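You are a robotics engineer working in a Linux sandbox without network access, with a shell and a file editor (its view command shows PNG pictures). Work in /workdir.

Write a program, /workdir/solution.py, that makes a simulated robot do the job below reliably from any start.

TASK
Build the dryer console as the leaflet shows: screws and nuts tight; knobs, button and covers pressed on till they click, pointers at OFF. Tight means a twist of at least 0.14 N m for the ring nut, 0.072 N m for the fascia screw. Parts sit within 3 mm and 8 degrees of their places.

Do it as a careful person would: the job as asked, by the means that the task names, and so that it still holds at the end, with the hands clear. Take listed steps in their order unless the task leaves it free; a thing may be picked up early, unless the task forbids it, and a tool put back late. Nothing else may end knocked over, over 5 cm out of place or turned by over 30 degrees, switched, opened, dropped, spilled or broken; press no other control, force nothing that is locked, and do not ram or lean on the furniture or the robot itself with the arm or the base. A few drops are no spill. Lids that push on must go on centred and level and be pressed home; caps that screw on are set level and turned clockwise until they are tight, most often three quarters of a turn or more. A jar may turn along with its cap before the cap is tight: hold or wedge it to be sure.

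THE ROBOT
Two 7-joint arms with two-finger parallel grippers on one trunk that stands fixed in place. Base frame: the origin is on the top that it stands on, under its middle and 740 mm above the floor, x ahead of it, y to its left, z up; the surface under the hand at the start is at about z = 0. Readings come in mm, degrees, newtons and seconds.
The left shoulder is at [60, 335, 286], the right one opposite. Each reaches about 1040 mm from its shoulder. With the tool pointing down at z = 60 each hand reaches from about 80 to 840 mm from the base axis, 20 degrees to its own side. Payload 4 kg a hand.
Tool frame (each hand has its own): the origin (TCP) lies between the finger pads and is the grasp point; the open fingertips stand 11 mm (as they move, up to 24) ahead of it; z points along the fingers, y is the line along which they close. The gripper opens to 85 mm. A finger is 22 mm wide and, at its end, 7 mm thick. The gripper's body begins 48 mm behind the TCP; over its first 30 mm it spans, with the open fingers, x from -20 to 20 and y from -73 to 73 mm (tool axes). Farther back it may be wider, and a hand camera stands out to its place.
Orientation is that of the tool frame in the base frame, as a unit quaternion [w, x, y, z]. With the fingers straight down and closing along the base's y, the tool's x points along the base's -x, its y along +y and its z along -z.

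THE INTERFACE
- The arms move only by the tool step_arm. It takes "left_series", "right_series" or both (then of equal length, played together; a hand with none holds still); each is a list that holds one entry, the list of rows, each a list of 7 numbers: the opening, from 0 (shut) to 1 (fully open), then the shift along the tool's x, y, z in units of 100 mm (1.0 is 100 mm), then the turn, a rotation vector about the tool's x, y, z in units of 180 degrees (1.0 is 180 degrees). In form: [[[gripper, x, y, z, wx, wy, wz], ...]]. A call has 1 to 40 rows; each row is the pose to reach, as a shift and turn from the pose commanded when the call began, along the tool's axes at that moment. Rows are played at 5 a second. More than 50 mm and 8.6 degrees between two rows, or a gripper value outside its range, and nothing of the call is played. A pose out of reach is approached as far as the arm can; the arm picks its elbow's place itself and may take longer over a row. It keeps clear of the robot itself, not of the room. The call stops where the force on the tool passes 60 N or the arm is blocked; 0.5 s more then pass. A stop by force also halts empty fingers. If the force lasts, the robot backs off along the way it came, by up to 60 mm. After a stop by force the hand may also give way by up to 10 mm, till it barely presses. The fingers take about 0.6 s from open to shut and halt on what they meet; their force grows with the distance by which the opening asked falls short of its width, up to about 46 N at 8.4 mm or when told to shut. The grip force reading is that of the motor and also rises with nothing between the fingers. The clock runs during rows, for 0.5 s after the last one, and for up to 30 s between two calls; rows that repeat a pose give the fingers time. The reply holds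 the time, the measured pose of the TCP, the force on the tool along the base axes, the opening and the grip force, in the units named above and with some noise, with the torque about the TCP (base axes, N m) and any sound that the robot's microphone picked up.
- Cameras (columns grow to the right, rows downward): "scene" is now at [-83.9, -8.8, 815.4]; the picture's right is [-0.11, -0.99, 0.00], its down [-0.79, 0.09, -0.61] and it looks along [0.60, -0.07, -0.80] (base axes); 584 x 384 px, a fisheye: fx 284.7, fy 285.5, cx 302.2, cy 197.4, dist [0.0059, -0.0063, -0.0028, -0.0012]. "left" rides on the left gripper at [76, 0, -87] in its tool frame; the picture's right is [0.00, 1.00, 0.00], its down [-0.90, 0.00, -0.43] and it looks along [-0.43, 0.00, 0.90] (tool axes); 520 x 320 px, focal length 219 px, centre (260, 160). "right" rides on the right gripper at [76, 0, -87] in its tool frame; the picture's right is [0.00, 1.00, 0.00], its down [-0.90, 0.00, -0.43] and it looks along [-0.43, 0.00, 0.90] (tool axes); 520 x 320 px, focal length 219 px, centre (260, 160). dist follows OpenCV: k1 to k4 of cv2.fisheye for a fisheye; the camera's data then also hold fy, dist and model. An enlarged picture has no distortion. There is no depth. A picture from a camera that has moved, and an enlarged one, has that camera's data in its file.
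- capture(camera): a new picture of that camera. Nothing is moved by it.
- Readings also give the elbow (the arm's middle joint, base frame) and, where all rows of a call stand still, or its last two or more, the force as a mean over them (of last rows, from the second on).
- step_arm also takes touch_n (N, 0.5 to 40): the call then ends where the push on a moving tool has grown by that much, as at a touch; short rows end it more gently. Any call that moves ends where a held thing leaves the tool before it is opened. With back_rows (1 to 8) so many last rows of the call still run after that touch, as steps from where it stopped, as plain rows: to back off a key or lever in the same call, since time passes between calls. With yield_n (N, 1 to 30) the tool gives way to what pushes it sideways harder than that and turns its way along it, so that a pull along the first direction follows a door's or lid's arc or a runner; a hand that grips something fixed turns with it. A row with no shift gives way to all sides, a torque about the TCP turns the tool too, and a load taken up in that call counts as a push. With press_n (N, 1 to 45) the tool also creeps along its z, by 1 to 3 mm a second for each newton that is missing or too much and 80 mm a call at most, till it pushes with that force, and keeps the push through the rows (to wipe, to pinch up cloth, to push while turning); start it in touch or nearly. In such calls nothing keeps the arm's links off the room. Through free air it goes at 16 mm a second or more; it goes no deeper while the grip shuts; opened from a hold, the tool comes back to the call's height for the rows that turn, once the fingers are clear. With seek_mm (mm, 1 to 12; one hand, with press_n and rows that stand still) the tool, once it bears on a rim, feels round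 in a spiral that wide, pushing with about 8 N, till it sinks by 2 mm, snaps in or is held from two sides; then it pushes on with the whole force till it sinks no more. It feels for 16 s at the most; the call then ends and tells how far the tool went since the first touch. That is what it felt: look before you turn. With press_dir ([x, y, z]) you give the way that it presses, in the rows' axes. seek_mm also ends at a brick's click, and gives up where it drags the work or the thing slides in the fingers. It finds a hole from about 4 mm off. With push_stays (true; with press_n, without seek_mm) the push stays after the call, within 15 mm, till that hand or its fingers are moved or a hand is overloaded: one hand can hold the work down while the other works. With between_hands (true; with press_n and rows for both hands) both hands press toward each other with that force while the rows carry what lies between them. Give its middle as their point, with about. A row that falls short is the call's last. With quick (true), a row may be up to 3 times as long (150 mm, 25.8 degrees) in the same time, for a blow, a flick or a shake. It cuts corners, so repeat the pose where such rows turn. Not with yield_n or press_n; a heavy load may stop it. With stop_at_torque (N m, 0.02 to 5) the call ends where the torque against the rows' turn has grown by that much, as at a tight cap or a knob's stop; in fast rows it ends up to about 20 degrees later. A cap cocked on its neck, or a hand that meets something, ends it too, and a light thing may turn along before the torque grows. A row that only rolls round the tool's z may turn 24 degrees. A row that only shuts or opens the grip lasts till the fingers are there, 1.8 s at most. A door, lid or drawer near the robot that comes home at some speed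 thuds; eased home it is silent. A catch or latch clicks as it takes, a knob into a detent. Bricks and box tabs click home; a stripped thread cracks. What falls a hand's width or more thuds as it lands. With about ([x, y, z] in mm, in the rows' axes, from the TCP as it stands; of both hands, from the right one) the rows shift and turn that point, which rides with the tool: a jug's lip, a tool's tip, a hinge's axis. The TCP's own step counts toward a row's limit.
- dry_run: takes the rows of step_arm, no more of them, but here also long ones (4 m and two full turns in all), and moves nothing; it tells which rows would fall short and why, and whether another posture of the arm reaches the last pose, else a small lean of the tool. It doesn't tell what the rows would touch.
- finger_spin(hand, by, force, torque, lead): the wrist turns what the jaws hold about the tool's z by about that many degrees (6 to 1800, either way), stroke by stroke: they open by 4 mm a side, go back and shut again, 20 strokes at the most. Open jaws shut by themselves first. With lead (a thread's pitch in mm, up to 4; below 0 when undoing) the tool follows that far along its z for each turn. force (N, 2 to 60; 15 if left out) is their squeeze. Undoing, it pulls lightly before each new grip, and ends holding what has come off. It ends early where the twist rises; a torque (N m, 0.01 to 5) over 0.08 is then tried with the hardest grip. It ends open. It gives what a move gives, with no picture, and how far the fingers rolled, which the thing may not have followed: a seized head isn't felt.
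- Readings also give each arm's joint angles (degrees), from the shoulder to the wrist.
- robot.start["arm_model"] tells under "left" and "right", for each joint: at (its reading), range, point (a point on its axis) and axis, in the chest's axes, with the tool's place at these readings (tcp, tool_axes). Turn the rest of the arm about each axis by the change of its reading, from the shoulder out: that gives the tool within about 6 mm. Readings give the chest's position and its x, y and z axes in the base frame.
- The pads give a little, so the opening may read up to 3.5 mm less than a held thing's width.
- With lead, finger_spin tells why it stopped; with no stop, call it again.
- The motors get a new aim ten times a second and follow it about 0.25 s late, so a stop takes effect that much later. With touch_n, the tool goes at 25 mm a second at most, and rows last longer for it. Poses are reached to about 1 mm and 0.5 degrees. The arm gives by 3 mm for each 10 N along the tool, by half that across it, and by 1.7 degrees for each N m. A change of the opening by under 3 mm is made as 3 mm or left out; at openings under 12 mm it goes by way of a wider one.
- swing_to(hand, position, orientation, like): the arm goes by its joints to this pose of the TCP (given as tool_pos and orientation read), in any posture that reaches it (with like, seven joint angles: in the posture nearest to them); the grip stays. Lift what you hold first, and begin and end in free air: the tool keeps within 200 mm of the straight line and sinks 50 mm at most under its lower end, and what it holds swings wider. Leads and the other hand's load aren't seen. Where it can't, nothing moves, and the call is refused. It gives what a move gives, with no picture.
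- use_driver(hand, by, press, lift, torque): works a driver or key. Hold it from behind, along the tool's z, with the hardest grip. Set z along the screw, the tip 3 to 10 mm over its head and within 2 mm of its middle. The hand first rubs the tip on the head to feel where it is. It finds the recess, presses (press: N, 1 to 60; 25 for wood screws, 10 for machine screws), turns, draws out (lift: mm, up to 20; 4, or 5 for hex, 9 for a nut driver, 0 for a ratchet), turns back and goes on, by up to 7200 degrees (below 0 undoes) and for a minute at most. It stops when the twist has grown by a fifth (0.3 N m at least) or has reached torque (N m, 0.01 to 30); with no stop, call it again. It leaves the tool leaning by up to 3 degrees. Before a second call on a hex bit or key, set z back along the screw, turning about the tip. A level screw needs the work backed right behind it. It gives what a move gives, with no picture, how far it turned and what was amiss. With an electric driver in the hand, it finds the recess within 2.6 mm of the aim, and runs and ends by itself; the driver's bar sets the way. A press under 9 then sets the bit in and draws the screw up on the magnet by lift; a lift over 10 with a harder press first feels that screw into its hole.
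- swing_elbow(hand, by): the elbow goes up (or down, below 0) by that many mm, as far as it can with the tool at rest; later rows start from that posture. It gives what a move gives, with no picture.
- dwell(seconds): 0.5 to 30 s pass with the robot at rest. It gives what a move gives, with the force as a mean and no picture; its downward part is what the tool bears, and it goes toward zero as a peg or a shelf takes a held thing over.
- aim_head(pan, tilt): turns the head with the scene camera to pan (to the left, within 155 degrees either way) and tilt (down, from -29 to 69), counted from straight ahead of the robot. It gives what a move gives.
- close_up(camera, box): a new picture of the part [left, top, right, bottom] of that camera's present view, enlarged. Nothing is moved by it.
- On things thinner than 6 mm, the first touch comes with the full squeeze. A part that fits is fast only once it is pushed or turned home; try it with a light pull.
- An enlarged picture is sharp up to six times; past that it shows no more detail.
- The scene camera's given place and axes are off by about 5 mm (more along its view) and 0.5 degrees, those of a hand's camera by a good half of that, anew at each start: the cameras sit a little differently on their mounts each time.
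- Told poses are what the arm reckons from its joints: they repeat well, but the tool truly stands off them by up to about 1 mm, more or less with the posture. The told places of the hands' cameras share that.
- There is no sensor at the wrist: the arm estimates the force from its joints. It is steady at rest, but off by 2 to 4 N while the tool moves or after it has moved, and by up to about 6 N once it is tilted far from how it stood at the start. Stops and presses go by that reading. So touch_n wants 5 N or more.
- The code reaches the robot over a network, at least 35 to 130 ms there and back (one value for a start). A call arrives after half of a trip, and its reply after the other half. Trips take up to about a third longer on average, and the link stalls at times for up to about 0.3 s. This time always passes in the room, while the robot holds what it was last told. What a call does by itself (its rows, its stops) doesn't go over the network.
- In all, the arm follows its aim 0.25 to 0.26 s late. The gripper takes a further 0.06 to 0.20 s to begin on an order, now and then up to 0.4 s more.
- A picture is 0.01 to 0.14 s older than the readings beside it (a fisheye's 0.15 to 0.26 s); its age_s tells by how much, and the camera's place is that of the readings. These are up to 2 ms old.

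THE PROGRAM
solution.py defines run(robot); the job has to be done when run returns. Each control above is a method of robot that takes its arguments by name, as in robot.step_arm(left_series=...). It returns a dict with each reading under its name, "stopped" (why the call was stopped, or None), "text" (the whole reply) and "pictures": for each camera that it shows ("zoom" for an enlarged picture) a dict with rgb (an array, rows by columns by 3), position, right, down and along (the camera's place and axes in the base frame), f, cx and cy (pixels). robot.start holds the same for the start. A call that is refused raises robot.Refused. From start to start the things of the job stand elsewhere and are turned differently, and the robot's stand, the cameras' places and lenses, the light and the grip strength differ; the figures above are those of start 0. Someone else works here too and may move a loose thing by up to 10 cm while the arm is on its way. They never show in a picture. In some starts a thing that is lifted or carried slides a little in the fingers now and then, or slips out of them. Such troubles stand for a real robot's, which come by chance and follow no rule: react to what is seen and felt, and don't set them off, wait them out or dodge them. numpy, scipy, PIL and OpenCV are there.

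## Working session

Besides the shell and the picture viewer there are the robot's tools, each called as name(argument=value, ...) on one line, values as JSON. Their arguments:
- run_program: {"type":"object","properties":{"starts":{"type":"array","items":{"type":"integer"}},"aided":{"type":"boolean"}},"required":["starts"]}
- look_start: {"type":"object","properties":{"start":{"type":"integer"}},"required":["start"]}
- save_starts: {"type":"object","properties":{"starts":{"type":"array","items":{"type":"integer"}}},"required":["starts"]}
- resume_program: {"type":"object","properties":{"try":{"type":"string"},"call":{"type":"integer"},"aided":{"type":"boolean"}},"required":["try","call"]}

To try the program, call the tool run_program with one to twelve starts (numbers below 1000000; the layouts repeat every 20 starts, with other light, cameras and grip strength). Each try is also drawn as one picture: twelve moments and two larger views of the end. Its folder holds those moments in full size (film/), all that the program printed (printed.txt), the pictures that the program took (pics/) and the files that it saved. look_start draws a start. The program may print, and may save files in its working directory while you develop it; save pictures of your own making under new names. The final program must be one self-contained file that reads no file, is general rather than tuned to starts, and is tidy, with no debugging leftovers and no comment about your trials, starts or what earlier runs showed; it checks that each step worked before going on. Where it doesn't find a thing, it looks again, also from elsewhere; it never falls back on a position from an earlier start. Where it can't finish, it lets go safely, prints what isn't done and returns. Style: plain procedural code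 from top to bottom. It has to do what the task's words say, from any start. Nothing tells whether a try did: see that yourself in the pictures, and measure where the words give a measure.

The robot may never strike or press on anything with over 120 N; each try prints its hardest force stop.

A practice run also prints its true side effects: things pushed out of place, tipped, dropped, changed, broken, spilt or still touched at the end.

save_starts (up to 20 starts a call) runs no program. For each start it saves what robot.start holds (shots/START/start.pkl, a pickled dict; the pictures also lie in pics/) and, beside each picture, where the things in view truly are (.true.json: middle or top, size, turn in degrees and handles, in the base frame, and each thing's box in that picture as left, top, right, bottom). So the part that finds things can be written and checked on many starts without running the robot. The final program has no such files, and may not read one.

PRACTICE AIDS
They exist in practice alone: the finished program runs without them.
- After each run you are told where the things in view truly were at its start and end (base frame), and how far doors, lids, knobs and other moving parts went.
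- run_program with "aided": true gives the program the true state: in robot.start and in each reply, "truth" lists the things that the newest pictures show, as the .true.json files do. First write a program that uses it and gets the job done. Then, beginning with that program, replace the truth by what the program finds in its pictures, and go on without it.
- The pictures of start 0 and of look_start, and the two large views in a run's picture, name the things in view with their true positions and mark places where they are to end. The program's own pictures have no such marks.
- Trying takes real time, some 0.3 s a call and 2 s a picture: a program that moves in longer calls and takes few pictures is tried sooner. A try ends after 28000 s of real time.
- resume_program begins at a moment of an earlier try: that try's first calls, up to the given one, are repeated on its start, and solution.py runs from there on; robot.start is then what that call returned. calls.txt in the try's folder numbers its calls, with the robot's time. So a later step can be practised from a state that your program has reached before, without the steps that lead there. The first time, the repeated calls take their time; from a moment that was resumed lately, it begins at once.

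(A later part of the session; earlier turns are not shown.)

```bash
cd /workdir && ls && wc -l src/*.py && ls runs | tail -15 && cat build.sh
```

```text
__pycache__
build.sh
lib.py
old
pics
runs
shots
solution.py
src
start0
tools
view
   104 src/a_geom.py
   215 src/b_shapes.py
   141 src/c_motion.py
   265 src/d_vision.py
   263 src/e_search.py
   218 src/f_world.py
   203 src/g_travel.py
   423 src/h_handle.py
    85 src/i_job.py
     7 src/t_a.py
     8 src/t_drop.py
    25 src/t_stress.py
   124 src/z_dev.py
  2081 total
038_start50
038_start52
039_start45
040_start51
040_start53
040_start54
040_start55
040_start57
040_start58
040_start59
040_start60
040_start61
040_start62
040_start66
040_start72
#!/bin/bash
cd /workdir/src; cat [a-r]_*.py > ../lib.py; cat ../lib.py "$@" > ../solution.py; python3 -m py_compile ../solution.py
```

```bash
cd /workdir && cat src/f_world.py
```

```text
# ---------------------------------------------------------------- what stands where

def is_credible(part):
    """Whether a part matched well enough; more is asked of it where there are more of its kind than the console has."""
    better = sum(other["name"] == part["name"] and other["match"] > part["match"] for other in LOOSE)
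    return part["match"] > (.55 if better < WANTED.get(part["name"], 2) else .63)


def things(but=None):
    """Pose and shape of all that has been seen."""
    return [(pose, SHAPES[name]) for name, pose in PLACE.items()] + \
           [(part["pose"], SHAPES[part["name"]]) for part in LOOSE if part is not but and is_credible(part)]


def update_console():
    """Makes the fitted parts pieces of the housing's shape; the fascia's edges count once its screws hold it."""
    housing = SHAPES["housing"]
    housing.update(housing_shape())
    WANTED.update(Counter(name for name, _ in STEPS))
    for name, seat in FITTED:
        part, (x, y, z) = SHAPES[name], seat[:3, 3]
        WANTED[name] -= 1
        housing["blocks"] += [np.add(block, [x, x, y, y, z, z]) for block in part["blocks"]]
        housing["drums"] += [np.add(drum, [x, y, 0, z, z]) for drum in part["drums"]]
        housing["edges"] = np.vstack([housing["edges"], part["edges"] + [x, y, z, 0, 0, 0]])
        if name == "fascia":
            housing["edges"] = housing["edges"][(abs(housing["edges"][:, :3]) > [222, 29, FASCIA_Z]).any(1)]
        if name == "fascia screw" and not WANTED[name]:
            housing["edges"] = np.vstack([housing["edges"], SHAPES["fascia"]["edges"] + [0, 0, RIM_Z, 0, 0, 0]])


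def lies_on(name, point, hx, hy):
    return name in PLACE and (abs(carry(inverse(PLACE[name]), point)[..., :2]) < [hx, hy]).all(-1)


def on_console(point):
    return lies_on("housing", point, 230, 36)


def level_at(point):
    """The height of the surface under a point."""
    if on_console(point):
        return RIM_Z if WANTED["fascia"] else FASCIA_Z
    return TRAY_Z if any(lies_on(tray, point, *SHAPES[tray]["extent"]) for tray in TRAYS.values()) else 0.


def clearance(points, obstacles):
    """How far the nearest of the points stays from the obstacles, 20 mm at most."""
    least = 20.
    for pose, shape in obstacles:
        local = carry(inverse(pose @ shape["rest"]), points)
        local = local[np.linalg.norm(local[:, :2], axis=1) < 1.5 * shape["size"] + 20]
        if not len(local):
            continue
        for block in shape["blocks"]:
            least = min(least, np.maximum(block[0::2] - local, local - block[1::2]).max(1).min())
        for x, y, r, _, top in shape["drums"]:
            least = min(least, np.maximum(np.linalg.norm(local[:, :2] - [x, y], axis=1) - r, local[:, 2] - top).min())
    return least


def remember(name, pose, quality):
    """Notes a loose part, unless something that matches better stands in its place."""
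    rivals = [part for part in LOOSE if np.linalg.norm(middle_of(part["name"], part["pose"]) - middle_of(name, pose))
              < min(SHAPES[name]["size"], SHAPES[part["name"]]["size"], 25) * .8 + 2]
    if all(part["name"] == name or part["match"] < quality for part in rivals):
        for part in rivals:
            forget(part)
        LOOSE.append(dict(name=name, pose=pose, match=quality))


def forget(part):
    LOOSE[:] = [other for other in LOOSE if other is not part]


def set_fixture(name, pose):
    """Notes where a large thing stands; what lies on the housing goes along with it."""
    for part in LOOSE if name == "housing" else []:
        if on_console(part["pose"][:3, 3]):
            part["pose"] = pose @ inverse(PLACE[name]) @ part["pose"]
    PLACE[name] = pose


def levelled(pose, z):
    return upright([*pose[:2, 3], z], yaw_of(pose))


def settled(name, pose):
    """A pose made level, and put on what the part stands on if it is about that high."""
    level = level_at(pose[:3, 3])
    level = REST_Z if name == "fascia" and level < RIM_Z else level
    return levelled(pose, level if abs(pose[2, 3] - level) < 3.5 else pose[2, 3])


def note_fixture(view, name):
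    """Checks that a large thing is still where it was, or else searches the view for it."""
    if name in PLACE and fit(view, SHAPES[name], PLACE[name], [2, 2, 1, .2, .2, .4])[1] > .45:
        return
    for pose, quality in search_leaflet(view) if name == "leaflet" else search(view, name, 0., 2):
        side = carry(inverse(PLACE["housing"]), pose[:3, 3])[0] if "housing" in PLACE else 0
        if quality > .5 and {TRAYS["left"]: side > 0, TRAYS["right"]: side < 0}.get(name, True):
            return set_fixture(name, levelled(pose, 0.))


def is_gone(view, part):
    """Whether a wide view shows the whole of a part's place, and not the part."""
    shape, view = SHAPES[part["name"]], view | dict(covers=view["covers"] + things(but=part))
    return len(shape["dabs"]) and in_sight(view, carry(part["pose"], shape["dabs"]), 60).all() \
        and fit(view, shape, part["pose"], [3, 3, 2, 2, 2, 2])[1] < .4


def note_parts(view):
    """Searches the table and the trays in a wide view for the parts that are still wanted."""
    fixtures = [(pose, SHAPES[name]) for name, pose in PLACE.items()]
    if "housing" in PLACE:
        fixtures.append((PLACE["housing"], SHAPES["housing"] | solid([(-230, 230, -36, 36, 0, FASCIA_Z)])))
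    view = view | dict(covers=view["covers"] + fixtures)
    for part in [part for part in LOOSE if is_gone(view, part)]:
        forget(part)
    for name, count in WANTED.items():
        if count and name != "fascia screw":
            for pose, quality in search(view, name, REST_Z if name == "fascia" else TRAY_Z, count + 2)[::-1]:
                if name != "fascia" and tilt_of(pose) < 2.5:
                    pose = levelled(pose, level_at(pose[:3, 3]))
                if clearance(carry(pose, SHAPES[name]["dabs"]), fixtures) > -2 and not on_console(pose[:3, 3]):
                    remember(name, pose, quality)
                    if name == "fascia" and quality > .6 and abs(pose[2, 3] - REST_Z) < 6:
                        PLACE.setdefault("fascia rest", levelled(pose, 0.))
    for pose, quality in search(view, "post", TRAY_Z, 6):
        if lies_on("knob tray", pose[:3, 3], *SHAPES["knob tray"]["extent"]):
            remember("post", pose, quality)


def is_fitted(name, pose):
    """Whether what looks like a loose part is one that has been fitted there."""
    middle = shift(*middle_of(name, pose))
    return any(apart(PLACE["housing"] @ seat, middle) < (18 if other == name else 10) for other, seat in FITTED
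               if other == name or (tilt_of(pose) > 45 and other != "fascia"))


def failures(part):
    """How many attempts have failed with such a part at that place."""
    return sum(name == part["name"] and apart(pose, part["pose"]) < 20 for name, pose in FAILED)


def promise(part):
    """How well a part matched, with more for one on the console or a tray and less for each attempt that failed there."""
    level = level_at(part["pose"][:3, 3])
    return part["match"] + (.1 * (level > 0) + .3 * (level > TRAY_Z) if part["match"] > .55 else -.2) - .1 * failures(part)


def all_found(name):
    return sum(part["name"] == name and min(part["match"], promise(part)) > .6 for part in LOOSE) >= WANTED[name]


def note_strays(view, name):
    """Searches the console in a wide view for a part that has been left on it."""
    view = view | dict(covers=view["covers"] + [(PLACE["housing"], SHAPES["housing"])])
    feet = {SEAT_Z[name] + HANDLING[name][key] for key in ("stop", "mouth")} | {FLOOR_Z if WANTED["fascia"] else FASCIA_Z}
    for pose, quality in sorted((found for foot in feet for found in search(view, name, foot, 4, on_console)), key=match_of):
        if quality > .55 and not is_fitted(name, pose):
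            remember(name, pose, quality)


def seek_tumbled(view, name, point, but=None):
    """The pose and match of a part that has come to lie anyhow, about in line with a point."""
    level = level_at(on_plane(view, project(view, [point]), RIM_Z)[0])
    levels = {RIM_Z: (FLOOR_Z + 1, 14., RIM_Z - 3), FASCIA_Z: (TRAY_Z, FASCIA_Z)}.get(level, [level + 1])
    pose, quality = fit_tumbled(apart_from(view, things(but), 3 * scale_at(view, shift(*point))), name, point, levels)
    return pose, quality * (not is_fitted(name, pose))


def note_tumbled(robot, hand, view, name, hints):
    """Looks closely at what has a part's colour in a wide view, and at the hinted points, till it is found however it lies."""
    shape = SHAPES[name]
    others = [thing for thing in things() if thing[1] is not SHAPES["housing"]]
    points = specks(view | dict(covers=view["covers"] + others), 0., min(shape["size"], 35) / 6.5, shape["colour"])
    for point in [*points, *hints]:
        if all_found(name):
            break
        pose, quality = seek_tumbled(snap(robot, hand, point, 150 / max(shape["size"], 30)), name, point)
        if quality > .48:
            remember(name, pose, quality)


def note_standing_screws(robot, hand, view):
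    """Looks closely at the fascia's holes for screws that have been left standing in them."""
    name = "fascia screw"
    for pose in (PLACE["housing"] @ shift(x, 0, RIM_Z) for x in ENDS_X):
        head = carry(pose, [0, 0, SCREW_HEAD])
        if in_sight(view, head[None])[0] and not is_fitted(name, pose):
            close = snap(robot, hand, head, 6.) | dict(covers=view["covers"])
            if fit(close, SHAPES[name], pose, [2.5, 2.5, 1, 1, 1, .01])[1] > .55:
                remember(name, pose, .7)


def note_screws(robot, hand, view, thorough):
    """Looks closely at the specks in a wide view, and if need be all over the console, till the screws are found."""
    name = "fascia screw"
    others = [(pose, shape) for pose, shape in things() if shape is not SHAPES[name]]
    view = view | dict(covers=view["covers"] + others)
    points = specks(view, TRAY_Z, 1.)
    if thorough:
        note_standing_screws(robot, hand, view)
        patches = carry(PLACE["housing"], list(product(range(-216, 217, 27), (-17, 17), [FASCIA_Z + 3])))
        points += [point for point in patches[in_sight(view, patches)] if apart(shift(*point), view["camera"]) < 190]
    for point in points:
        if all_found(name):
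            break
        close = snap(robot, hand, point, 6.)
        close["covers"] += others
        pose, quality = fit(close, SHAPES["post"], upright(point, 0), [5, 5, .1, .01, .01, .01])
        if quality > .6 and not on_console(point):
            remember("post", pose, quality)
            continue
        pose, quality = fit_lying_screw(close, point, level_at(point), .003)
        if quality > .47 and in_sight(close, carry(pose, [[0, 0, 5], [0, 0, SCREW_HEAD]])).all() and not is_fitted(name, pose):
            remember(name, pose, quality)
```

```bash
cd /workdir && cat src/g_travel.py src/i_job.py
```

```text
# ---------------------------------------------------------------- getting about and looking round

LEVELS = (115., 200., 310.)     # heights of the TCP for going from place to place
SWING_LEVEL = 150.              # and for laying the hand over
VIEWPOINTS = (("right", 520, -330), ("right", 590, -540), ("left", 340, 100), ("left", 560, 130), ("left", 380, -20),
              ("right", 600, -150), ("left", 620, 270), ("right", 420, -580), ("left", 380, 240), ("right", 560, -680))


def holding(hand):
    return GRIP[hand] == 0 and opening(hand) > 2.5


def at_least(pose, z):
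    return raised(pose, max(0., z - pose[2, 3]))


def room_beside_leaflet(hand, poses, width):
    if "leaflet" not in PLACE:
        return 20.
    points = [carry(hand_pose(t[:3], t[3], t[4:]), hand_points(width)) for t in path_through(hand, poses, 20.)]
    return clearance(np.vstack(points), [(PLACE["leaflet"], SHAPES["leaflet"])])


def arrived(hand, goal):
    return np.linalg.norm(tool(hand)[:3, 3] - goal[:3, 3]) < 5 and angle_between(tool(hand), goal) < 3


def is_near(hand, goal):
    return apart(tool(hand), goal) < 12 and angle_between(tool(hand), goal) < 30


def stand_up(robot, hand, level):
    """Lifts the hand to a level and brings the arm back to its usual posture there."""
    move(robot, hand, at_least(tool(hand), level))
    swing(robot, hand, at_ease(hand, at_least(tool(hand), level)[:3, 3]))


def travel(robot, hand, goal, grip=None):
    """Goes to a pose in free air, over the work and clear of the leaflet and the other hand."""
    other, side = "right" if hand == "left" else "left", -SIDE[hand]
    across = max(side * carry(goal, [[0, 0, 0], [0, 0, -WRIST_TO_TCP]])[:, 1])
    if side * tool(other)[1, 3] - across < 300:
        travel(robot, other, hand_pose((470, side * np.clip(across + 400, 400, 750), 240), 180))
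    for attempt in range(3):
        if attempt == 2 or (lies_over(tool(hand)) and not is_near(hand, goal)):
            stand_up(robot, hand, LEVELS[-1] if attempt == 2 else SWING_LEVEL)
        if lies_over(goal) and not is_near(hand, goal):
            travel(robot, hand, at_ease(hand, at_least(goal, SWING_LEVEL)[:3, 3]), grip)
            swing(robot, hand, at_least(goal, SWING_LEVEL))
        poses, width = [goal], GRIP[hand] if grip is None else grip
        if not is_near(hand, goal):
            routes = ([at_least(tool(hand), level), at_least(goal, level), goal] for level in LEVELS)
            poses = max(routes, key=lambda route: min(room_beside_leaflet(hand, [tool(hand), *route], width), 12))
        move(robot, hand, *poses, grip=grip)
        if arrived(hand, goal):
            return
    raise Mishap(f"the {hand} hand didn't get there")


def overview(robot, hand, x, y):
    travel(robot, hand, hand_pose((x, y, 310 if x < 540 else 250), 180, (0, -10)), None if holding(hand) else 85)
    return panorama(robot, hand)


def survey(robot, hand, x, y, missing=None, thorough=False, hints=()):
    """Looks round from high up and notes all that is seen; a thorough look also finds a missing part that has fallen."""
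    view = overview(robot, hand, x, y)
    for name in ["housing", TRAYS[hand]] + ["leaflet"] * bool(hand == "left" and x < 400):
        note_fixture(view, name)
    if not holding(hand):
        note_parts(view)
    if missing == "fascia screw":
        note_screws(robot, hand, view, thorough)
    elif thorough and missing == "fascia":
        for pose, quality in search_fallen_fascia(view)[:1]:
            remember(missing, pose, quality)
    elif thorough:
        note_strays(view, missing)
        note_tumbled(robot, hand, view, missing, hints)


def viewpoint_for(point):
    """A hand and a place within its reach from which a point is well seen."""
    hand = "left" if point[1] > -60 else "right"
    way = np.array([max(point[0] - 40, 340), point[1]]) - SHOULDER[hand][:2]
    return hand, *(SHOULDER[hand][:2] + way * min(1, 620 / np.linalg.norm(way)))


def find(robot, name, seat):
    """The most promising part for a seat; where there is none to speak of, the hands look round for it."""
    while LOST:
        point = LOST.pop()
        survey(robot, *viewpoint_for(point), missing=name, thorough=True, hints=[point])
    for thorough, viewpoint in product((False, True), VIEWPOINTS):
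        if any(part["name"] == name and promise(part) > .4 for part in LOOSE):
            break
        survey(robot, *viewpoint, missing=name, thorough=thorough)
    else:
        FAILED.clear()
    parts = [part for part in LOOSE if part["name"] == name]
    if not parts:
        raise Trouble(f"no {name} is to be seen")
    return max(parts, key=lambda part: promise(part) + .5 * (apart(part["pose"], PLACE["housing"] @ seat) < 15))


def look(robot, hand, point, field):
    """An enlarged picture that shows at least so many mm round a point."""
    distance = np.linalg.norm(carry(inverse(tool(hand) @ MOUNT[hand]["true"]), point))
    return snap(robot, hand, point, float(np.clip(.6 * distance / field, 1.2, 6)))


def see_housing(view, point):
    """Measures the housing where it is near a point. Returns whether it was seen."""
    prior = levelled(PLACE["housing"], 0.)
    for sigma in ([1.5, 1.5, .7, .2, .1, .3], [5, 5, .7, .2, .1, 1.5]):
        pose, quality = fit(view, SHAPES["housing"], prior, sigma, upright(point, yaw_of(prior)))
        if quality > .45:
            set_fixture("housing", pose)
            return True
    return False


def see_part(robot, hand, part, fitter=fit_part):
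    """Takes a close look at a part, and at the console if it is on that, and notes how they stand."""
    name, shape = part["name"], SHAPES[part["name"]]
    middle = middle_of(name, part["pose"])
    view = look(robot, hand, middle, min(shape["size"] + 18 + 12 * on_console(middle), 110))
    covers = view["covers"]
    if on_console(middle):
        view["covers"] = covers + [(part["pose"], shape)]
        see_housing(view, middle)
    view["covers"] = covers + things(but=part)
    axes = upright(part["pose"][:3, 3], yaw_of(part["pose"]))
    spin = np.degrees(.8 / shape["size"]) if shape["period"] else .01
    if lying(part) and name == "fascia screw":
        results = [fit_lying_screw(view, middle, level_at(middle), .015)]
    elif tilt_of(part["pose"]) > 7 and name != "fascia":
        results = [fit_leaning(view, name, fit_leaning(view, name, part["pose"])[0]) for _ in range(3)]
    else:
        results = [fitter(view, name, part["pose"], [1.5, 1.5, .3, .3, .3, spin], axes)]
        if results[0][1] < .65:
            pose, quality = fitter(view, name, part["pose"], [4, 4, 3, 3, 3, 3 * spin], axes)
            results.append((pose, quality - .05 - .02 * abs(pose[2, 3] - axes[2, 3]) * (results[0][1] > .5)))
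    results = [(pose, quality - .04 * max(0, -3 - carry(pose, shape["edges"][:, :3])[:, 2].min())) for pose, quality in results]
    if max(map(match_of, results)) < .6 and not name.startswith("fascia"):
        pose, quality = seek_tumbled(view, name, middle, part)
        results.append((pose, quality - .08))
    part["pose"], quality = max(results, key=match_of)
    part["match"] = max(quality, .6)
    if quality < (.38 if lying(part) and name == "fascia screw" else .45):
        lose(part, middle)
        raise Mishap("it isn't where it was")


def see_as_set(robot, hand, part):
    """Like see_part, for a part that is known to have been set down the right way round."""
    see_part(robot, hand, part, lambda view, name, *rest: fit(view, SHAPES[name], *rest))


def lose(part, point):
    forget(part)
    LOST.append(np.r_[point[:2], level_at(point)])


def see_held(view, name, held):
    """The pose of a held part in the tool frame; it may have slid down or swung between the pads."""
    prior, axes = view["tool"] @ held, view["tool"] @ shift(z=tip_length(HANDLING[name]["width"]) - 5)
    kept, slid = (fit(view, SHAPES[name], prior, [across, .15, down, .3, 2, .3], axes) for across, down in ((1.5, .7), (.1, 4)))
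    pose, quality = slid if slid[0][2, 3] < prior[2, 3] - 2.5 and slid[1] > kept[1] - .01 else kept
    if quality < .42:
        pose, quality = fit(view, SHAPES[name], prior, [4, .15, 4, .3, 8, .3], axes)
    return inverse(view["tool"]) @ pose if quality > .5 else held


def see_both(robot, hand, name, held, point):
    """Measures a held part and the housing under it. Returns the part's pose in the tool frame, and whether the housing was seen."""
    for margin in (30, 75):
        view = look(robot, hand, point, min(SHAPES[name]["size"], 80) + margin)
        held = see_held(view, name, held)
        view["covers"].append((view["tool"] @ held, SHAPES[name]))
        if see_housing(view, point):
            return held, True
    return held, False


def see_pushed_back(robot, hand, name, held):
    """The pose in the tool frame of a part that may have been pushed up between the pads."""
    view = look(robot, hand, middle_of(name, tool(hand) @ held), 25)
    view["covers"].append((PLACE["housing"], SHAPES["housing"]))
    pose, quality = fit(view, SHAPES[name], view["tool"] @ held, [.2, .2, 2.5, 1, 1, .01])
    return inverse(view["tool"]) @ pose if quality > .4 else held


def see_fascia_offset(robot, hand, held, seat):
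    """How far the fascia's hole under a held screw stands beside the housing's thread."""
    axes = upright((PLACE["housing"] @ seat)[:3, 3], yaw_of(PLACE["housing"]))
    view = look(robot, hand, carry(axes, [0, 0, 15]), 45)
    view["covers"].append((view["tool"] @ held, SHAPES["fascia screw"]))
    home = PLACE["housing"] @ shift(z=RIM_Z)
    pose, quality = max((fit(view, SHAPES["fascia"], home, [by, by, .05, .02, .02, .3], axes) for by in (1.5, 4)), key=match_of)
    return (pose @ inverse(home) @ axes - axes)[:2, 3] * (quality > .45)


# ---------------------------------------------------------------- the job

FASTENING = {"fascia screw": tighten, "ring nut": tighten, "start button": press, "control knob": press, "end cover": press}


def prepare(robot):
    """Readies both arms and their cameras, and finds the housing, the trays and the leaflet."""
    note(robot.start)
    update_console()
    for hand, point in (("left", (500, 330, 280)), ("right", (520, -330, 310))):
        GRIP[hand] = 85.
        mount_as_told(robot, hand)
        swing(robot, hand, hand_pose(point, 180, (0, -10)))
        calibrate(robot, hand)
    for x, y in ((340, 100), (330, 220), (320, 0)):
        note_fixture(overview(robot, "left", x, y), "leaflet")
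        if "leaflet" in PLACE:
            break
    else:
        raise Trouble("the leaflet's stand isn't in its place and may be in the arms' way")
    for count, (hand, x, y) in enumerate(VIEWPOINTS, 1):
        survey(robot, hand, x, y, missing="fascia screw" if hand == "left" else None)
        if count >= 4 and "housing" in PLACE:
            return
    raise Trouble("the housing isn't to be seen")


def back_off(robot):
    """Takes both hands up from the work."""
    for hand in HANDS:
        if tool(hand)[2, 3] < LEVELS[0]:
            move(robot, hand, raised(tool(hand), LEVELS[0] - tool(hand)[2, 3]))


def install(robot, name, seat):
    """Fits one part, and goes at it again where an attempt goes wrong. Returns how many attempts did."""
    FAILED.clear()
    mishaps = 0
    for _ in range(16):
        part = None
        try:
            part = find(robot, name, seat)
            if not is_on(part, seat):
                bring(robot, part, seat)
            if is_on(part, seat):
                if name in FASTENING:
                    FASTENING[name](robot, part, seat)
                forget(part)
                FITTED.append((name, seat))
                update_console()
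                return mishaps
        except (Mishap, robot.Refused) as mishap:
            print(f"{name}: {mishap}; trying again")
            FAILED.extend([(name, part["pose"])] if part else [])
            mishaps += 1
            back_off(robot)
    raise Trouble(f"the {name} can't be fitted")


def check_seats(robot):
    """Looks over the parts that so far only stand in their seats, and puts back any that has been knocked out."""
    for _ in range(len(FITTED)):
        name, seat = FITTED.pop(0)
        update_console()
        part = dict(name=name, pose=PLACE["housing"] @ seat, match=.6)
        LOOSE.append(part)
        try:
            see_as_set(robot, hand_over(robot, part, 65, 50), part)
        except Mishap as mishap:
            print(f"{name}: {mishap}")
        install(robot, name, seat)


def run(robot):
    try:
        prepare(robot)
        for name, seat in STEPS:
            if install(robot, name, seat) and WANTED["fascia"]:
                check_seats(robot)
        print("The console is built.")
    except (Trouble, Mishap, robot.Refused) as trouble:
        print(f"Stopped: {trouble}. Not fitted: {', '.join(f'{count} {name}' for name, count in WANTED.items() if count)}.")
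    back_off(robot)
```

```bash
cd /workdir && cat src/h_handle.py
```

```text
# ---------------------------------------------------------------- choosing a grip

HOVER = 45.                     # how far the hand stands back to look at what it is about to take
STAGE_X = (134, 70, 26)         # places on the fascia where a part can be left to be taken anew


def lying(part):
    return tilt_of(part["pose"]) > 45


def points_of(part):
    return carry(part["pose"], SHAPES[part["name"]]["edges"][:, :3])


def manners(part):
    """The manners in which a part can be handled, the best first."""
    name, how, tilt = part["name"], HANDLING[part["name"]], tilt_of(part["pose"])
    if not lying(part):
        goals = ["seat"] + ["fascia"] * (level_at(part["pose"][:3, 3]) < FASCIA_Z)
        crosswise = [how | dict(width=GIRTHS[name][0], yaws=(0, 180), rest=np.eye(4), goals=["tray"])] if name in GIRTHS else []
        return [manner | dict(lean=lean) for manner in [how | dict(goals=goals), *crosswise] for lean in LEANS]
    if name == "fascia screw":
        return SCREW_ON_ITS_SIDE
    up, boxy, result = bearing(part["pose"][2]), SHAPES[name]["period"] > 0, []
    spins = (90 * round(up / 90) if boxy else up) + np.arange(0, 360 if tilt > 150 else 1, 90)
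    for depth, (lean, by), spin in product((5, -6 if boxy else 2), RIGHTINGS, spins):
        before, after = (resting(name, turn(y=-angle) @ turn(z=-spin)) for angle in (tilt, max(0, tilt - by)))
        result.append(how | dict(width=GIRTHS.get(name, [how["width"]] * 2)[round(spin / 90) % 2], base=inverse(before), rest=after,
                                  tips=middle_of(name, before)[2] - depth, yaws=[180 * (lean > 0)], lean=lean, goals=["tray"]))
    return result


def lowest(pose, width):
    """The height of the fingertips' lowest point."""
    points = hand_points(width)
    return carry(pose, points[points[:, 2] > 0])[:, 2].min()


def grips(how, aside):
    """The poses that a part can have in the tool frame, with the fingertips above the floor that it stands on."""
    grasp = shift(z=how["tips"] + 5) @ DOWN @ turn(y=how["lean"]) @ shift(aside, 0, 5 - tip_length(how["width"]))
    lift = max(0., .7 - lowest(grasp, how["width"]))
    return [inverse(how["base"] @ turn(z=yaw) @ raised(grasp, lift)) for yaw in how["yaws"] if lift < 2.3]


def squared(part, target, held):
    """The target, turned as far as the part allows so that the fingers close along the console."""
    if part["name"] in KEYED or lying(part):
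        return target
    return target @ turn(z=90 - yaw_of(inverse(held) @ DOWN))


def free_spots(part):
    """The places on each tray that have the most room round them."""
    obstacles = [thing for thing in things(but=part) if thing[1] is not SHAPES["switch tray"]]
    rings = [ring(r, 14, step=12.)[:, :3] for r in (0.1, 30, 60)]
    spots = [carry(PLACE[tray], list(product((-40, 0, 40), range(-105, 106, 35), [TRAY_Z]))) for tray in TRAYS.values() if tray in PLACE]
    return [spot for group in spots for spot in sorted(group, key=lambda spot: sum(clearance(spot + points, obstacles) for points in rings))[-3:]]


def choices(part, how, seat):
    """Where a part can go next, in the housing's frame and the best first, with the heights of mouth and stop there."""
    if "tray" in how["goals"]:
        return [([inverse(PLACE["housing"]) @ upright(spot, yaw) @ how["rest"] for spot in free_spots(part) for yaw in range(0, 360, 30)], 0., 0.)]
    seats = [[seat]]
    if lying(part):
        seats = [[shift(x, 0, seat[2, 3]) @ turn(z=bearing([x, 0]) + yaw) for yaw in range(-50, 51, 10)]
                 for x in sorted({seat[0, 3], SCREW_X})]
    stages = [shift(x, 0, FASCIA_Z) @ (LYING_SCREW if lying(part) else np.eye(4)) for x in STAGE_X if not WANTED["fascia"]]
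    return [(group, how["mouth"], how["stop"]) for group in seats if "seat" in how["goals"]] \
        + [([stage], 0., 0.) for stage in stages if "fascia" in how["goals"] and apart(PLACE["housing"] @ stage, part["pose"]) > 20]


def room_at(pose, width, floor, obstacles):
    """The hand's clearance at a pose; the floor that its fingertips work on doesn't count."""
    points = carry(pose, hand_points(width))
    near = np.linalg.norm(points[:, :2] - pose[:2, 3], axis=1) < 70
    points[near, 2] = np.maximum(points[near, 2], floor + 5)
    return clearance(points, obstacles + [(np.eye(4), TABLE)])


def rate(part, way, strict):
    """The cost of a way to take a part and set it down; not a number if it can't be done so."""
    hand, width = way["hand"], way["width"]
    pick, on_housing = part["pose"] @ inverse(way["held"]), raised(way["target"] @ inverse(way["held"]), way["stop"])
    place = PLACE["housing"] @ on_housing
    if strict and not lying(part) and max(awkwardness(hand, pick), awkwardness(hand, place)) > 130:
        return np.nan
    if any(pose[2, 0] < -.75 or tilt_of(pose @ DOWN) > 80 for pose in (pick, place)):
        return np.nan
    if "tray" in way["goals"]:
        if lowest(place, width) < TRAY_Z + .5:
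            return np.nan
    elif lowest(on_housing, width) < FASCIA_Z * (not WANTED["fascia"]) or (lies_over(place) and on_housing[0, 3] * SIDE[hand] < 0):
        return np.nan
    poses = [pick, place, at_least(place, SWING_LEVEL)] + [at_least(pick, SWING_LEVEL)] * bool(lies_over(pick))
    spare = min(slack(hand, pose) - 8 * lies_over(pose) for pose in poses)
    if spare < 0:
        return np.nan
    floor = 0. if WANTED["fascia"] else level_at(place[:3, 3])
    room = room_at(place, width + 8, floor, things(but=part)) + 2 * (not lies_over(place))
    if room < (2.5 if strict else .5):
        return np.nan
    stretch = sum(np.linalg.norm(pose[:2, 3] - SHOULDER[hand][:2]) for pose in (pick, place))
    return awkwardness(hand, pick) + (-8 * min(spare, 20) if lies_over(place) else awkwardness(hand, place) / 2) \
        + stretch / 2 - 15 * (min(way["room"], 9) + min(room, 9)) - 60 * is_near(hand, hover_for(part, way))


def best_way(part, how, seat):
    """The best way to take a part toward its seat in one manner, if there is any; it varies from failure to failure."""
    floor, obstacles = min(level_at(part["pose"][:3, 3]), points_of(part)[:, 2].min() + 5), things(but=part)
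    groups = [[how | dict(held=held, span=span, room=room_at(part["pose"] @ inverse(held), span, floor, obstacles))
               for held in grips(how, aside)] for span, aside in product((how["width"] + 12, how["width"] + 6), how["asides"])]
    if not any(grip["room"] > .5 for group in groups for grip in group):
        return None
    for strict, (targets, mouth, stop), group in product((True, False), choices(part, how, seat), groups):
        ways = [dict(grip, hand=hand, target=squared(part, target, grip["held"]), mouth=mouth, stop=stop)
                for hand, grip, target in product(HANDS, group, targets) if grip["room"] > (2.5 if strict else .5)]
        costs = np.array([rate(part, way, strict) for way in ways])
        if not np.isnan(costs).all():
            whims = np.random.default_rng(failures(part)).normal(0, 60 * (failures(part) > 0), len(ways))
            return ways[np.nanargmin(costs + whims)]
    return None


def plan(part, seat):
    """The way to take a part in the best manner that is free, or in a later one where that has failed twice."""
    ways = list(islice(filter(None, (best_way(part, how, seat) for how in manners(part))), max(1, failures(part))))
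    return ways[-1] if ways else None


# ---------------------------------------------------------------- taking and setting down

def hover_for(part, way):
    return part["pose"] @ inverse(way["held"]) @ shift(z=-HOVER)


def approach(robot, part, seat):
    """Brings a hand over a part and looks at it from there. Returns the way to take it."""
    way = plan(part, seat)
    for _ in range(4):
        if way is None:
            if not failures(part):
                break
            drag_clear(robot, part, seat)
            way = plan(part, seat)
            continue
        expected = part["pose"]
        travel(robot, way["hand"], hover_for(part, way), way["span"])
        see_part(robot, way["hand"], part)
        if tilt_of(part["pose"]) < 2.5:
            part["pose"] = settled(part["name"], part["pose"])
        earlier, way = way, plan(part, seat)
        if way and is_near(way["hand"], hover_for(part, way)):
            return way
        if apart(expected, part["pose"]) < 2.5 and angle_between(expected, part["pose"]) < 8:
            return earlier
    lose(part, part["pose"][:3, 3])
    raise Mishap("no grip on it is free")


def top_of(part):
    points = points_of(part)
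    return shift(*points[points[:, 2] > points[:, 2].max() - 1.5].mean(0))


def drag_clear(robot, part, seat):
    """Draws a part that lies hemmed in toward the open, with the shut fingertips on its top."""
    obstacles, points = things(but=part), points_of(part) + [0, 0, 3]
    strokes = [shift(*step) for step in ring(25, 0, step=13.)[:, :3]]
    stroke = max(strokes, key=lambda stroke: sum(clearance(points + share * stroke[:3, 3], obstacles) for share in (.2, .5, 1)))

    def ease(choice):
        hand, pose = choice[0], top_of(part) @ choice[1]
        return min(min(slack(hand, at), room_at(at, 0, 0., obstacles), 4) for at in (pose, stroke @ pose)) - awkwardness(hand, pose) / 300

    touches = [turn(z=yaw) @ DOWN @ shift(z=-tip_length(0)) for yaw in ALL_ROUND]
    hand, touch = max(product(HANDS, touches), key=ease)
    if ease((hand, touch)) < -2 or part["name"] == "fascia" or (clearance(points, obstacles) > 15 and not lying(part)):
        return
    travel(robot, hand, raised(top_of(part) @ touch, HOVER), 15 + SHAPES[part["name"]]["size"])
    see_part(robot, hand, part)
    if plan(part, seat):
        return
    move(robot, hand, raised(top_of(part) @ touch, 12), grip=0, rest=2)
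    feel_down(robot, hand, top_of(part) @ touch, 12.)
    move(robot, hand, raised(tool(hand), -2.5), raised(stroke @ tool(hand), -2.5), step=4.)
    move(robot, hand, raised(tool(hand), 6), step=3.)
    move(robot, hand, raised(tool(hand), HOVER), grip=20)
    part["pose"] = stroke @ part["pose"]
    see_part(robot, hand, part)


def feel_down(robot, hand, goal, beyond=0.):
    """Goes gently down to a pose or somewhat beyond. Returns how far above that pose the hand ends."""
    move(robot, hand, raised(goal, -beyond), touch_n=7)
    return tool(hand)[2, 3] - goal[2, 3]


def take(robot, part, way):
    """Grips a part. Returns its pose in the tool frame."""
    hand, name, grasp = way["hand"], part["name"], part["pose"] @ inverse(way["held"])
    move(robot, hand, grasp @ shift(z=-min(SHAPES[name]["face"] - way["tips"] + 6, 20) - 15 * lies_over(grasp)), grip=way["span"])
    if feel_down(robot, hand, grasp, 1.3 if name == "fascia" else 3.5 * (way["tips"] < 2)) > (7 if "tray" in way["goals"] else 3):
        raise Mishap("the fingers came down on something")
    least, most = (way["width"] - 2, way["width"] + 2) if way["mouth"] else (2.5, way["width"] + 5)
    for width in sorted({max(least - 7, 0), 0}, reverse=True):
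        if not least < set_grip(robot, hand, width) < most:
            set_grip(robot, hand, way["span"], 2)
            raise Mishap("the fingers didn't close on it")
    held = way["held"].copy()
    held[[0, 2], 3] = (inverse(tool(hand)) @ part["pose"])[[0, 2], 3]
    return held


def line_up(robot, hand, name, held, target, mouth):
    """Brings a held part down over its target, looking at both on the way. Returns its pose in the tool frame.
    The fascia hides the housing under it, so it is first held to one side."""
    stations = [shift(0, -85, mouth + 24)] * (name == "fascia") + [shift(z=mouth + 24), shift(z=max(mouth, 2) + 4)]
    for attempt in range(3):
        for station in stations:
            goal = PLACE["housing"] @ station @ target @ inverse(held)
            point = raised(PLACE["housing"] @ target, station[2, 3] + 5)[:3, 3]
            if station is not stations[-1]:
                travel(robot, hand, goal)
            elif feel_down(robot, hand, goal) > 2.5:
                break
            if name == "fascia" and station is not stations[0]:
                held = see_held(look(robot, hand, point, 110), name, held)
                continue
            held, seen = see_both(robot, hand, name, held, point)
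            if not seen:
                break
        else:
            return held
        survey(robot, hand, *viewpoint_for(point)[1:] if attempt else (tool(hand)[0, 3] - 40, tool(hand)[1, 3]))
    raise Mishap("it can't be lined up")


def wiggle(robot, hand):
    """Rubs a held part round on what it has caught on."""
    turns = np.radians(np.arange(0, 1080, 60))
    play(robot, hand, [shift(2 * np.cos(a), 2 * np.sin(a), 1.) @ turn(z=.5 * np.sin(2.4 * a)) for a in turns] + [np.eye(4)])


def lower(robot, hand, name, held, goal, depth):
    """Lowers a held part to its goal, which lies that deep in its mouth; where it catches, it is tried a little to each side."""
    tries = [(0, 0, 0)] + [(r * np.cos(a), r * np.sin(a), r * np.sin(2.4 * a) * min(1, 60 / SHAPES[name]["size"]))
                           for r in (1.2, 2.2) for a in np.radians([0, 180, 90, 270, 45, 225, 135, 315])]
    gaps = [depth]
    for x, y, yaw in tries:
        aim = shift(x, y) @ shift(*goal[:3, 3]) @ turn(z=yaw) @ shift(*-goal[:3, 3]) @ goal @ inverse(held)
        move(robot, hand, raised(aim, gaps[-1] + 2.5))
        gap = feel_down(robot, hand, aim, 3.)
        if name == "fascia" and 1.5 < gap < 7:
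            wiggle(robot, hand)
            gap = feel_down(robot, hand, aim, 3.)
        if name == "fascia screw" and 0 < depth and gap < 3:
            feel_down(robot, hand, aim, 2.)
            held = see_pushed_back(robot, hand, name, held)
            gap = (tool(hand) @ held)[2, 3] - goal[2, 3]
        gaps.append(gap)
        goes_no_deeper = sum(other < depth - 3 for other in gaps) >= (8 if name == "fascia" else 4) and gap < min(gaps) + .7
        if gap < 2.2 or not depth or goes_no_deeper:
            return
        move(robot, hand, raised(tool(hand), 2.5))
    raise Mishap("it doesn't go into its place")


def ease_off(robot, hand):
    """Takes the hand's push off what it has set down."""
    push = READINGS[hand + "_force"][2]
    if push > 4:
        play(robot, hand, [inverse(tool(hand)) @ raised(tool(hand), .2 * push)])


def stand_screw(robot, hand, held, target):
    """Stands a held screw in the fascia's hole, and draws that hole over the thread with it."""
    mouth, stop = HANDLING["fascia screw"]["mouth"], HANDLING["fascia screw"]["stop"]
    offset = see_fascia_offset(robot, hand, held, target)
    lower(robot, hand, "fascia screw", held, shift(*offset, stop) @ PLACE["housing"] @ target, mouth - stop)
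    if np.linalg.norm(offset) > 1.2:
        ease_off(robot, hand)
        over_thread = shift(*-offset) @ tool(hand)
        move(robot, hand, raised(tool(hand), 1.), raised(over_thread, 1.), step=1.)
        feel_down(robot, hand, over_thread, 1.5)


def release(robot, hand):
    ease_off(robot, hand)
    set_grip(robot, hand, opening(hand) + 8, 3)
    move(robot, hand, raised(tool(hand), 6), raised(tool(hand), HOVER))


def put_back(robot, hand, part, held):
    """Sets a held part down where it was taken, or else where the hand is."""
    try:
        if not holding(hand):
            raise Mishap("it has been dropped")
        move(robot, hand, at_least(tool(hand), SWING_LEVEL))
        travel(robot, hand, at_least(part["pose"] @ inverse(held), SWING_LEVEL))
    except (Mishap, robot.Refused):
        lose(part, tool(hand)[:3, 3])
    if holding(hand):
        feel_down(robot, hand, tool(hand), tool(hand)[2, 3])
        release(robot, hand)


def bring(robot, part, seat):
    """Takes a part and sets it on its seat, or on a place from which it can go there next."""
    name, way = part["name"], approach(robot, part, seat)
    hand, target, mouth, stop = way["hand"], way["target"], way["mouth"], way["stop"]
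    held = take(robot, part, way)
    try:
        if "tray" in way["goals"]:
            travel(robot, hand, raised(PLACE["housing"] @ target @ inverse(held), 25))
            feel_down(robot, hand, tool(hand), 35.)
            release(robot, hand)
            return lose(part, (PLACE["housing"] @ target)[:3, 3])
        held = line_up(robot, hand, name, held, target, mouth)
        if name == "fascia screw" and mouth:
            stand_screw(robot, hand, held, target)
        else:
            lower(robot, hand, name, held, raised(PLACE["housing"] @ target, stop), mouth - stop)
    except (Mishap, robot.Refused):
        put_back(robot, hand, part, held)
        raise
    release(robot, hand)
    part["pose"] = raised(PLACE["housing"] @ target, stop)
    see_as_set(robot, hand, part)


def is_on(part, seat):
    """Whether a part stands on its seat, as far down as it goes by itself."""
    name, offset = part["name"], inverse(PLACE["housing"] @ seat) @ part["pose"]
    true_turn = abs(wrap(yaw_of(offset), 360 if name in KEYED else SHAPES[name]["period"] or 1)) < 7
    return np.linalg.norm(offset[:2, 3]) < 2.5 and offset[2, 3] < HANDLING[name]["stop"] + 3 and tilt_of(offset) < 7 and true_turn


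# ---------------------------------------------------------------- making parts fast

def hand_over(robot, part, height, width):
    """Brings the nearest hand that reaches a part over it, with its wrist in the middle of its range. Returns that hand."""
    point = carry(part["pose"], [0, 0, height + tip_length(width)])
    hands = [hand for hand in HANDS if slack(hand, at_ease(hand, point)) > 0]
    if not hands:
        raise Trouble(f"the {part['name']} is out of reach")
    hand = min(hands, key=lambda hand: apart(tool(hand), part["pose"]))
    travel(robot, hand, at_ease(hand, point), width)
    return hand


def run_down(robot, hand, width):
    """Spins a loose screw or nut down its thread with a light grip."""
    angles = [*range(-24, -121, -24), *range(-120, 121, 24), *range(120, -1, -24)]
    grips = [width + 10] * 5 + [width - 2.5] * 11 + [width + 10] * 6
    for _ in range(8):
        play(robot, hand, [turn(z=angle) for angle in angles], grips)


def tighten(robot, part, seat):
    """Turns a screw or nut with the fingertips until the twist says that it is tight and it is seen to be down."""
    name, width = part["name"], HANDLING[part["name"]]["width"]
    torque, pitch = {"fascia screw": (.1, .8), "ring nut": (.2, 1.)}[name]
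    tight = False
    for _ in range(8):
        hand = hand_over(robot, part, 45, width + 10)
        see_part(robot, hand, part)
        if not is_on(part, seat):
            raise Mishap("it has left its seat")
        loose = (inverse(PLACE["housing"] @ seat) @ part["pose"])[2, 3] > 2.5
        if tight and not loose:
            return
        grasp = hand_pose([*part["pose"][:2, 3], FASCIA_Z + tip_length(width)], hand_terms(hand, tool(hand))[3])
        move(robot, hand, raised(grasp, 14))
        if feel_down(robot, hand, grasp, 4.) > 3:
            raise Mishap("the fingers came down on something")
        move(robot, hand, raised(tool(hand), 1.))
        if loose:
            run_down(robot, hand, width)
        for _ in range(5):
            reply = note(robot.finger_spin(hand=hand, by=720, force=15, torque=torque, lead=pitch))
            GRIP[hand] = opening(hand)
            if reply["stopped"]:
                break
        tight = "twist" in (reply["stopped"] or "")
        part["pose"] = PLACE["housing"] @ seat
    raise Mishap("it doesn't get tight")


def push_home(robot, hand, home):
    """Pushes ever harder on what is under the shut fingertips. Returns whether it clicks, or is down under the full push."""
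    move(robot, hand, raised(home, 10))
    gap = feel_down(robot, hand, home, 3.)
    for pushes in range(1, 16):
        reply = play(robot, hand, [shift(z=2.5)] * 2)
        clicked, gap = "snap" in str(reply.get("heard")), min(gap, tool(hand)[2, 3] - home[2, 3])
        if clicked or reply["stopped"] or READINGS[hand + "_force"][2] > 47:
            break
    play(robot, hand, [shift(z=-2.5 * row) for row in range(2, pushes + 6, 2)])
    return clicked or gap < 1.2


def press(robot, part, seat):
    """Presses a part on until it clicks. One that has caught is rubbed into place; a cover is else set on anew."""
    top = {"control knob": 26., "start button": 13., "end cover": 22.}[part["name"]]
    hand = hand_over(robot, part, top + 25, 0)
    home = hand_pose(carry(PLACE["housing"] @ seat, [0, 0, top + tip_length(0)]), yaw_of(PLACE["housing"]) + 90)
    down = push_home(robot, hand, home)
    if not down:
        feel_down(robot, hand, home)
        wiggle(robot, hand)
        down = push_home(robot, hand, home)
    move(robot, hand, raised(home, 35), grip=50)
    if down:
        part["pose"] = PLACE["housing"] @ seat
    see_part(robot, hand, part)
    if not down and part["name"] == "end cover":
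        bring(robot, part, seat)
    if not (down and is_on(part, seat)):
        raise Mishap("it hasn't clicked on")
```

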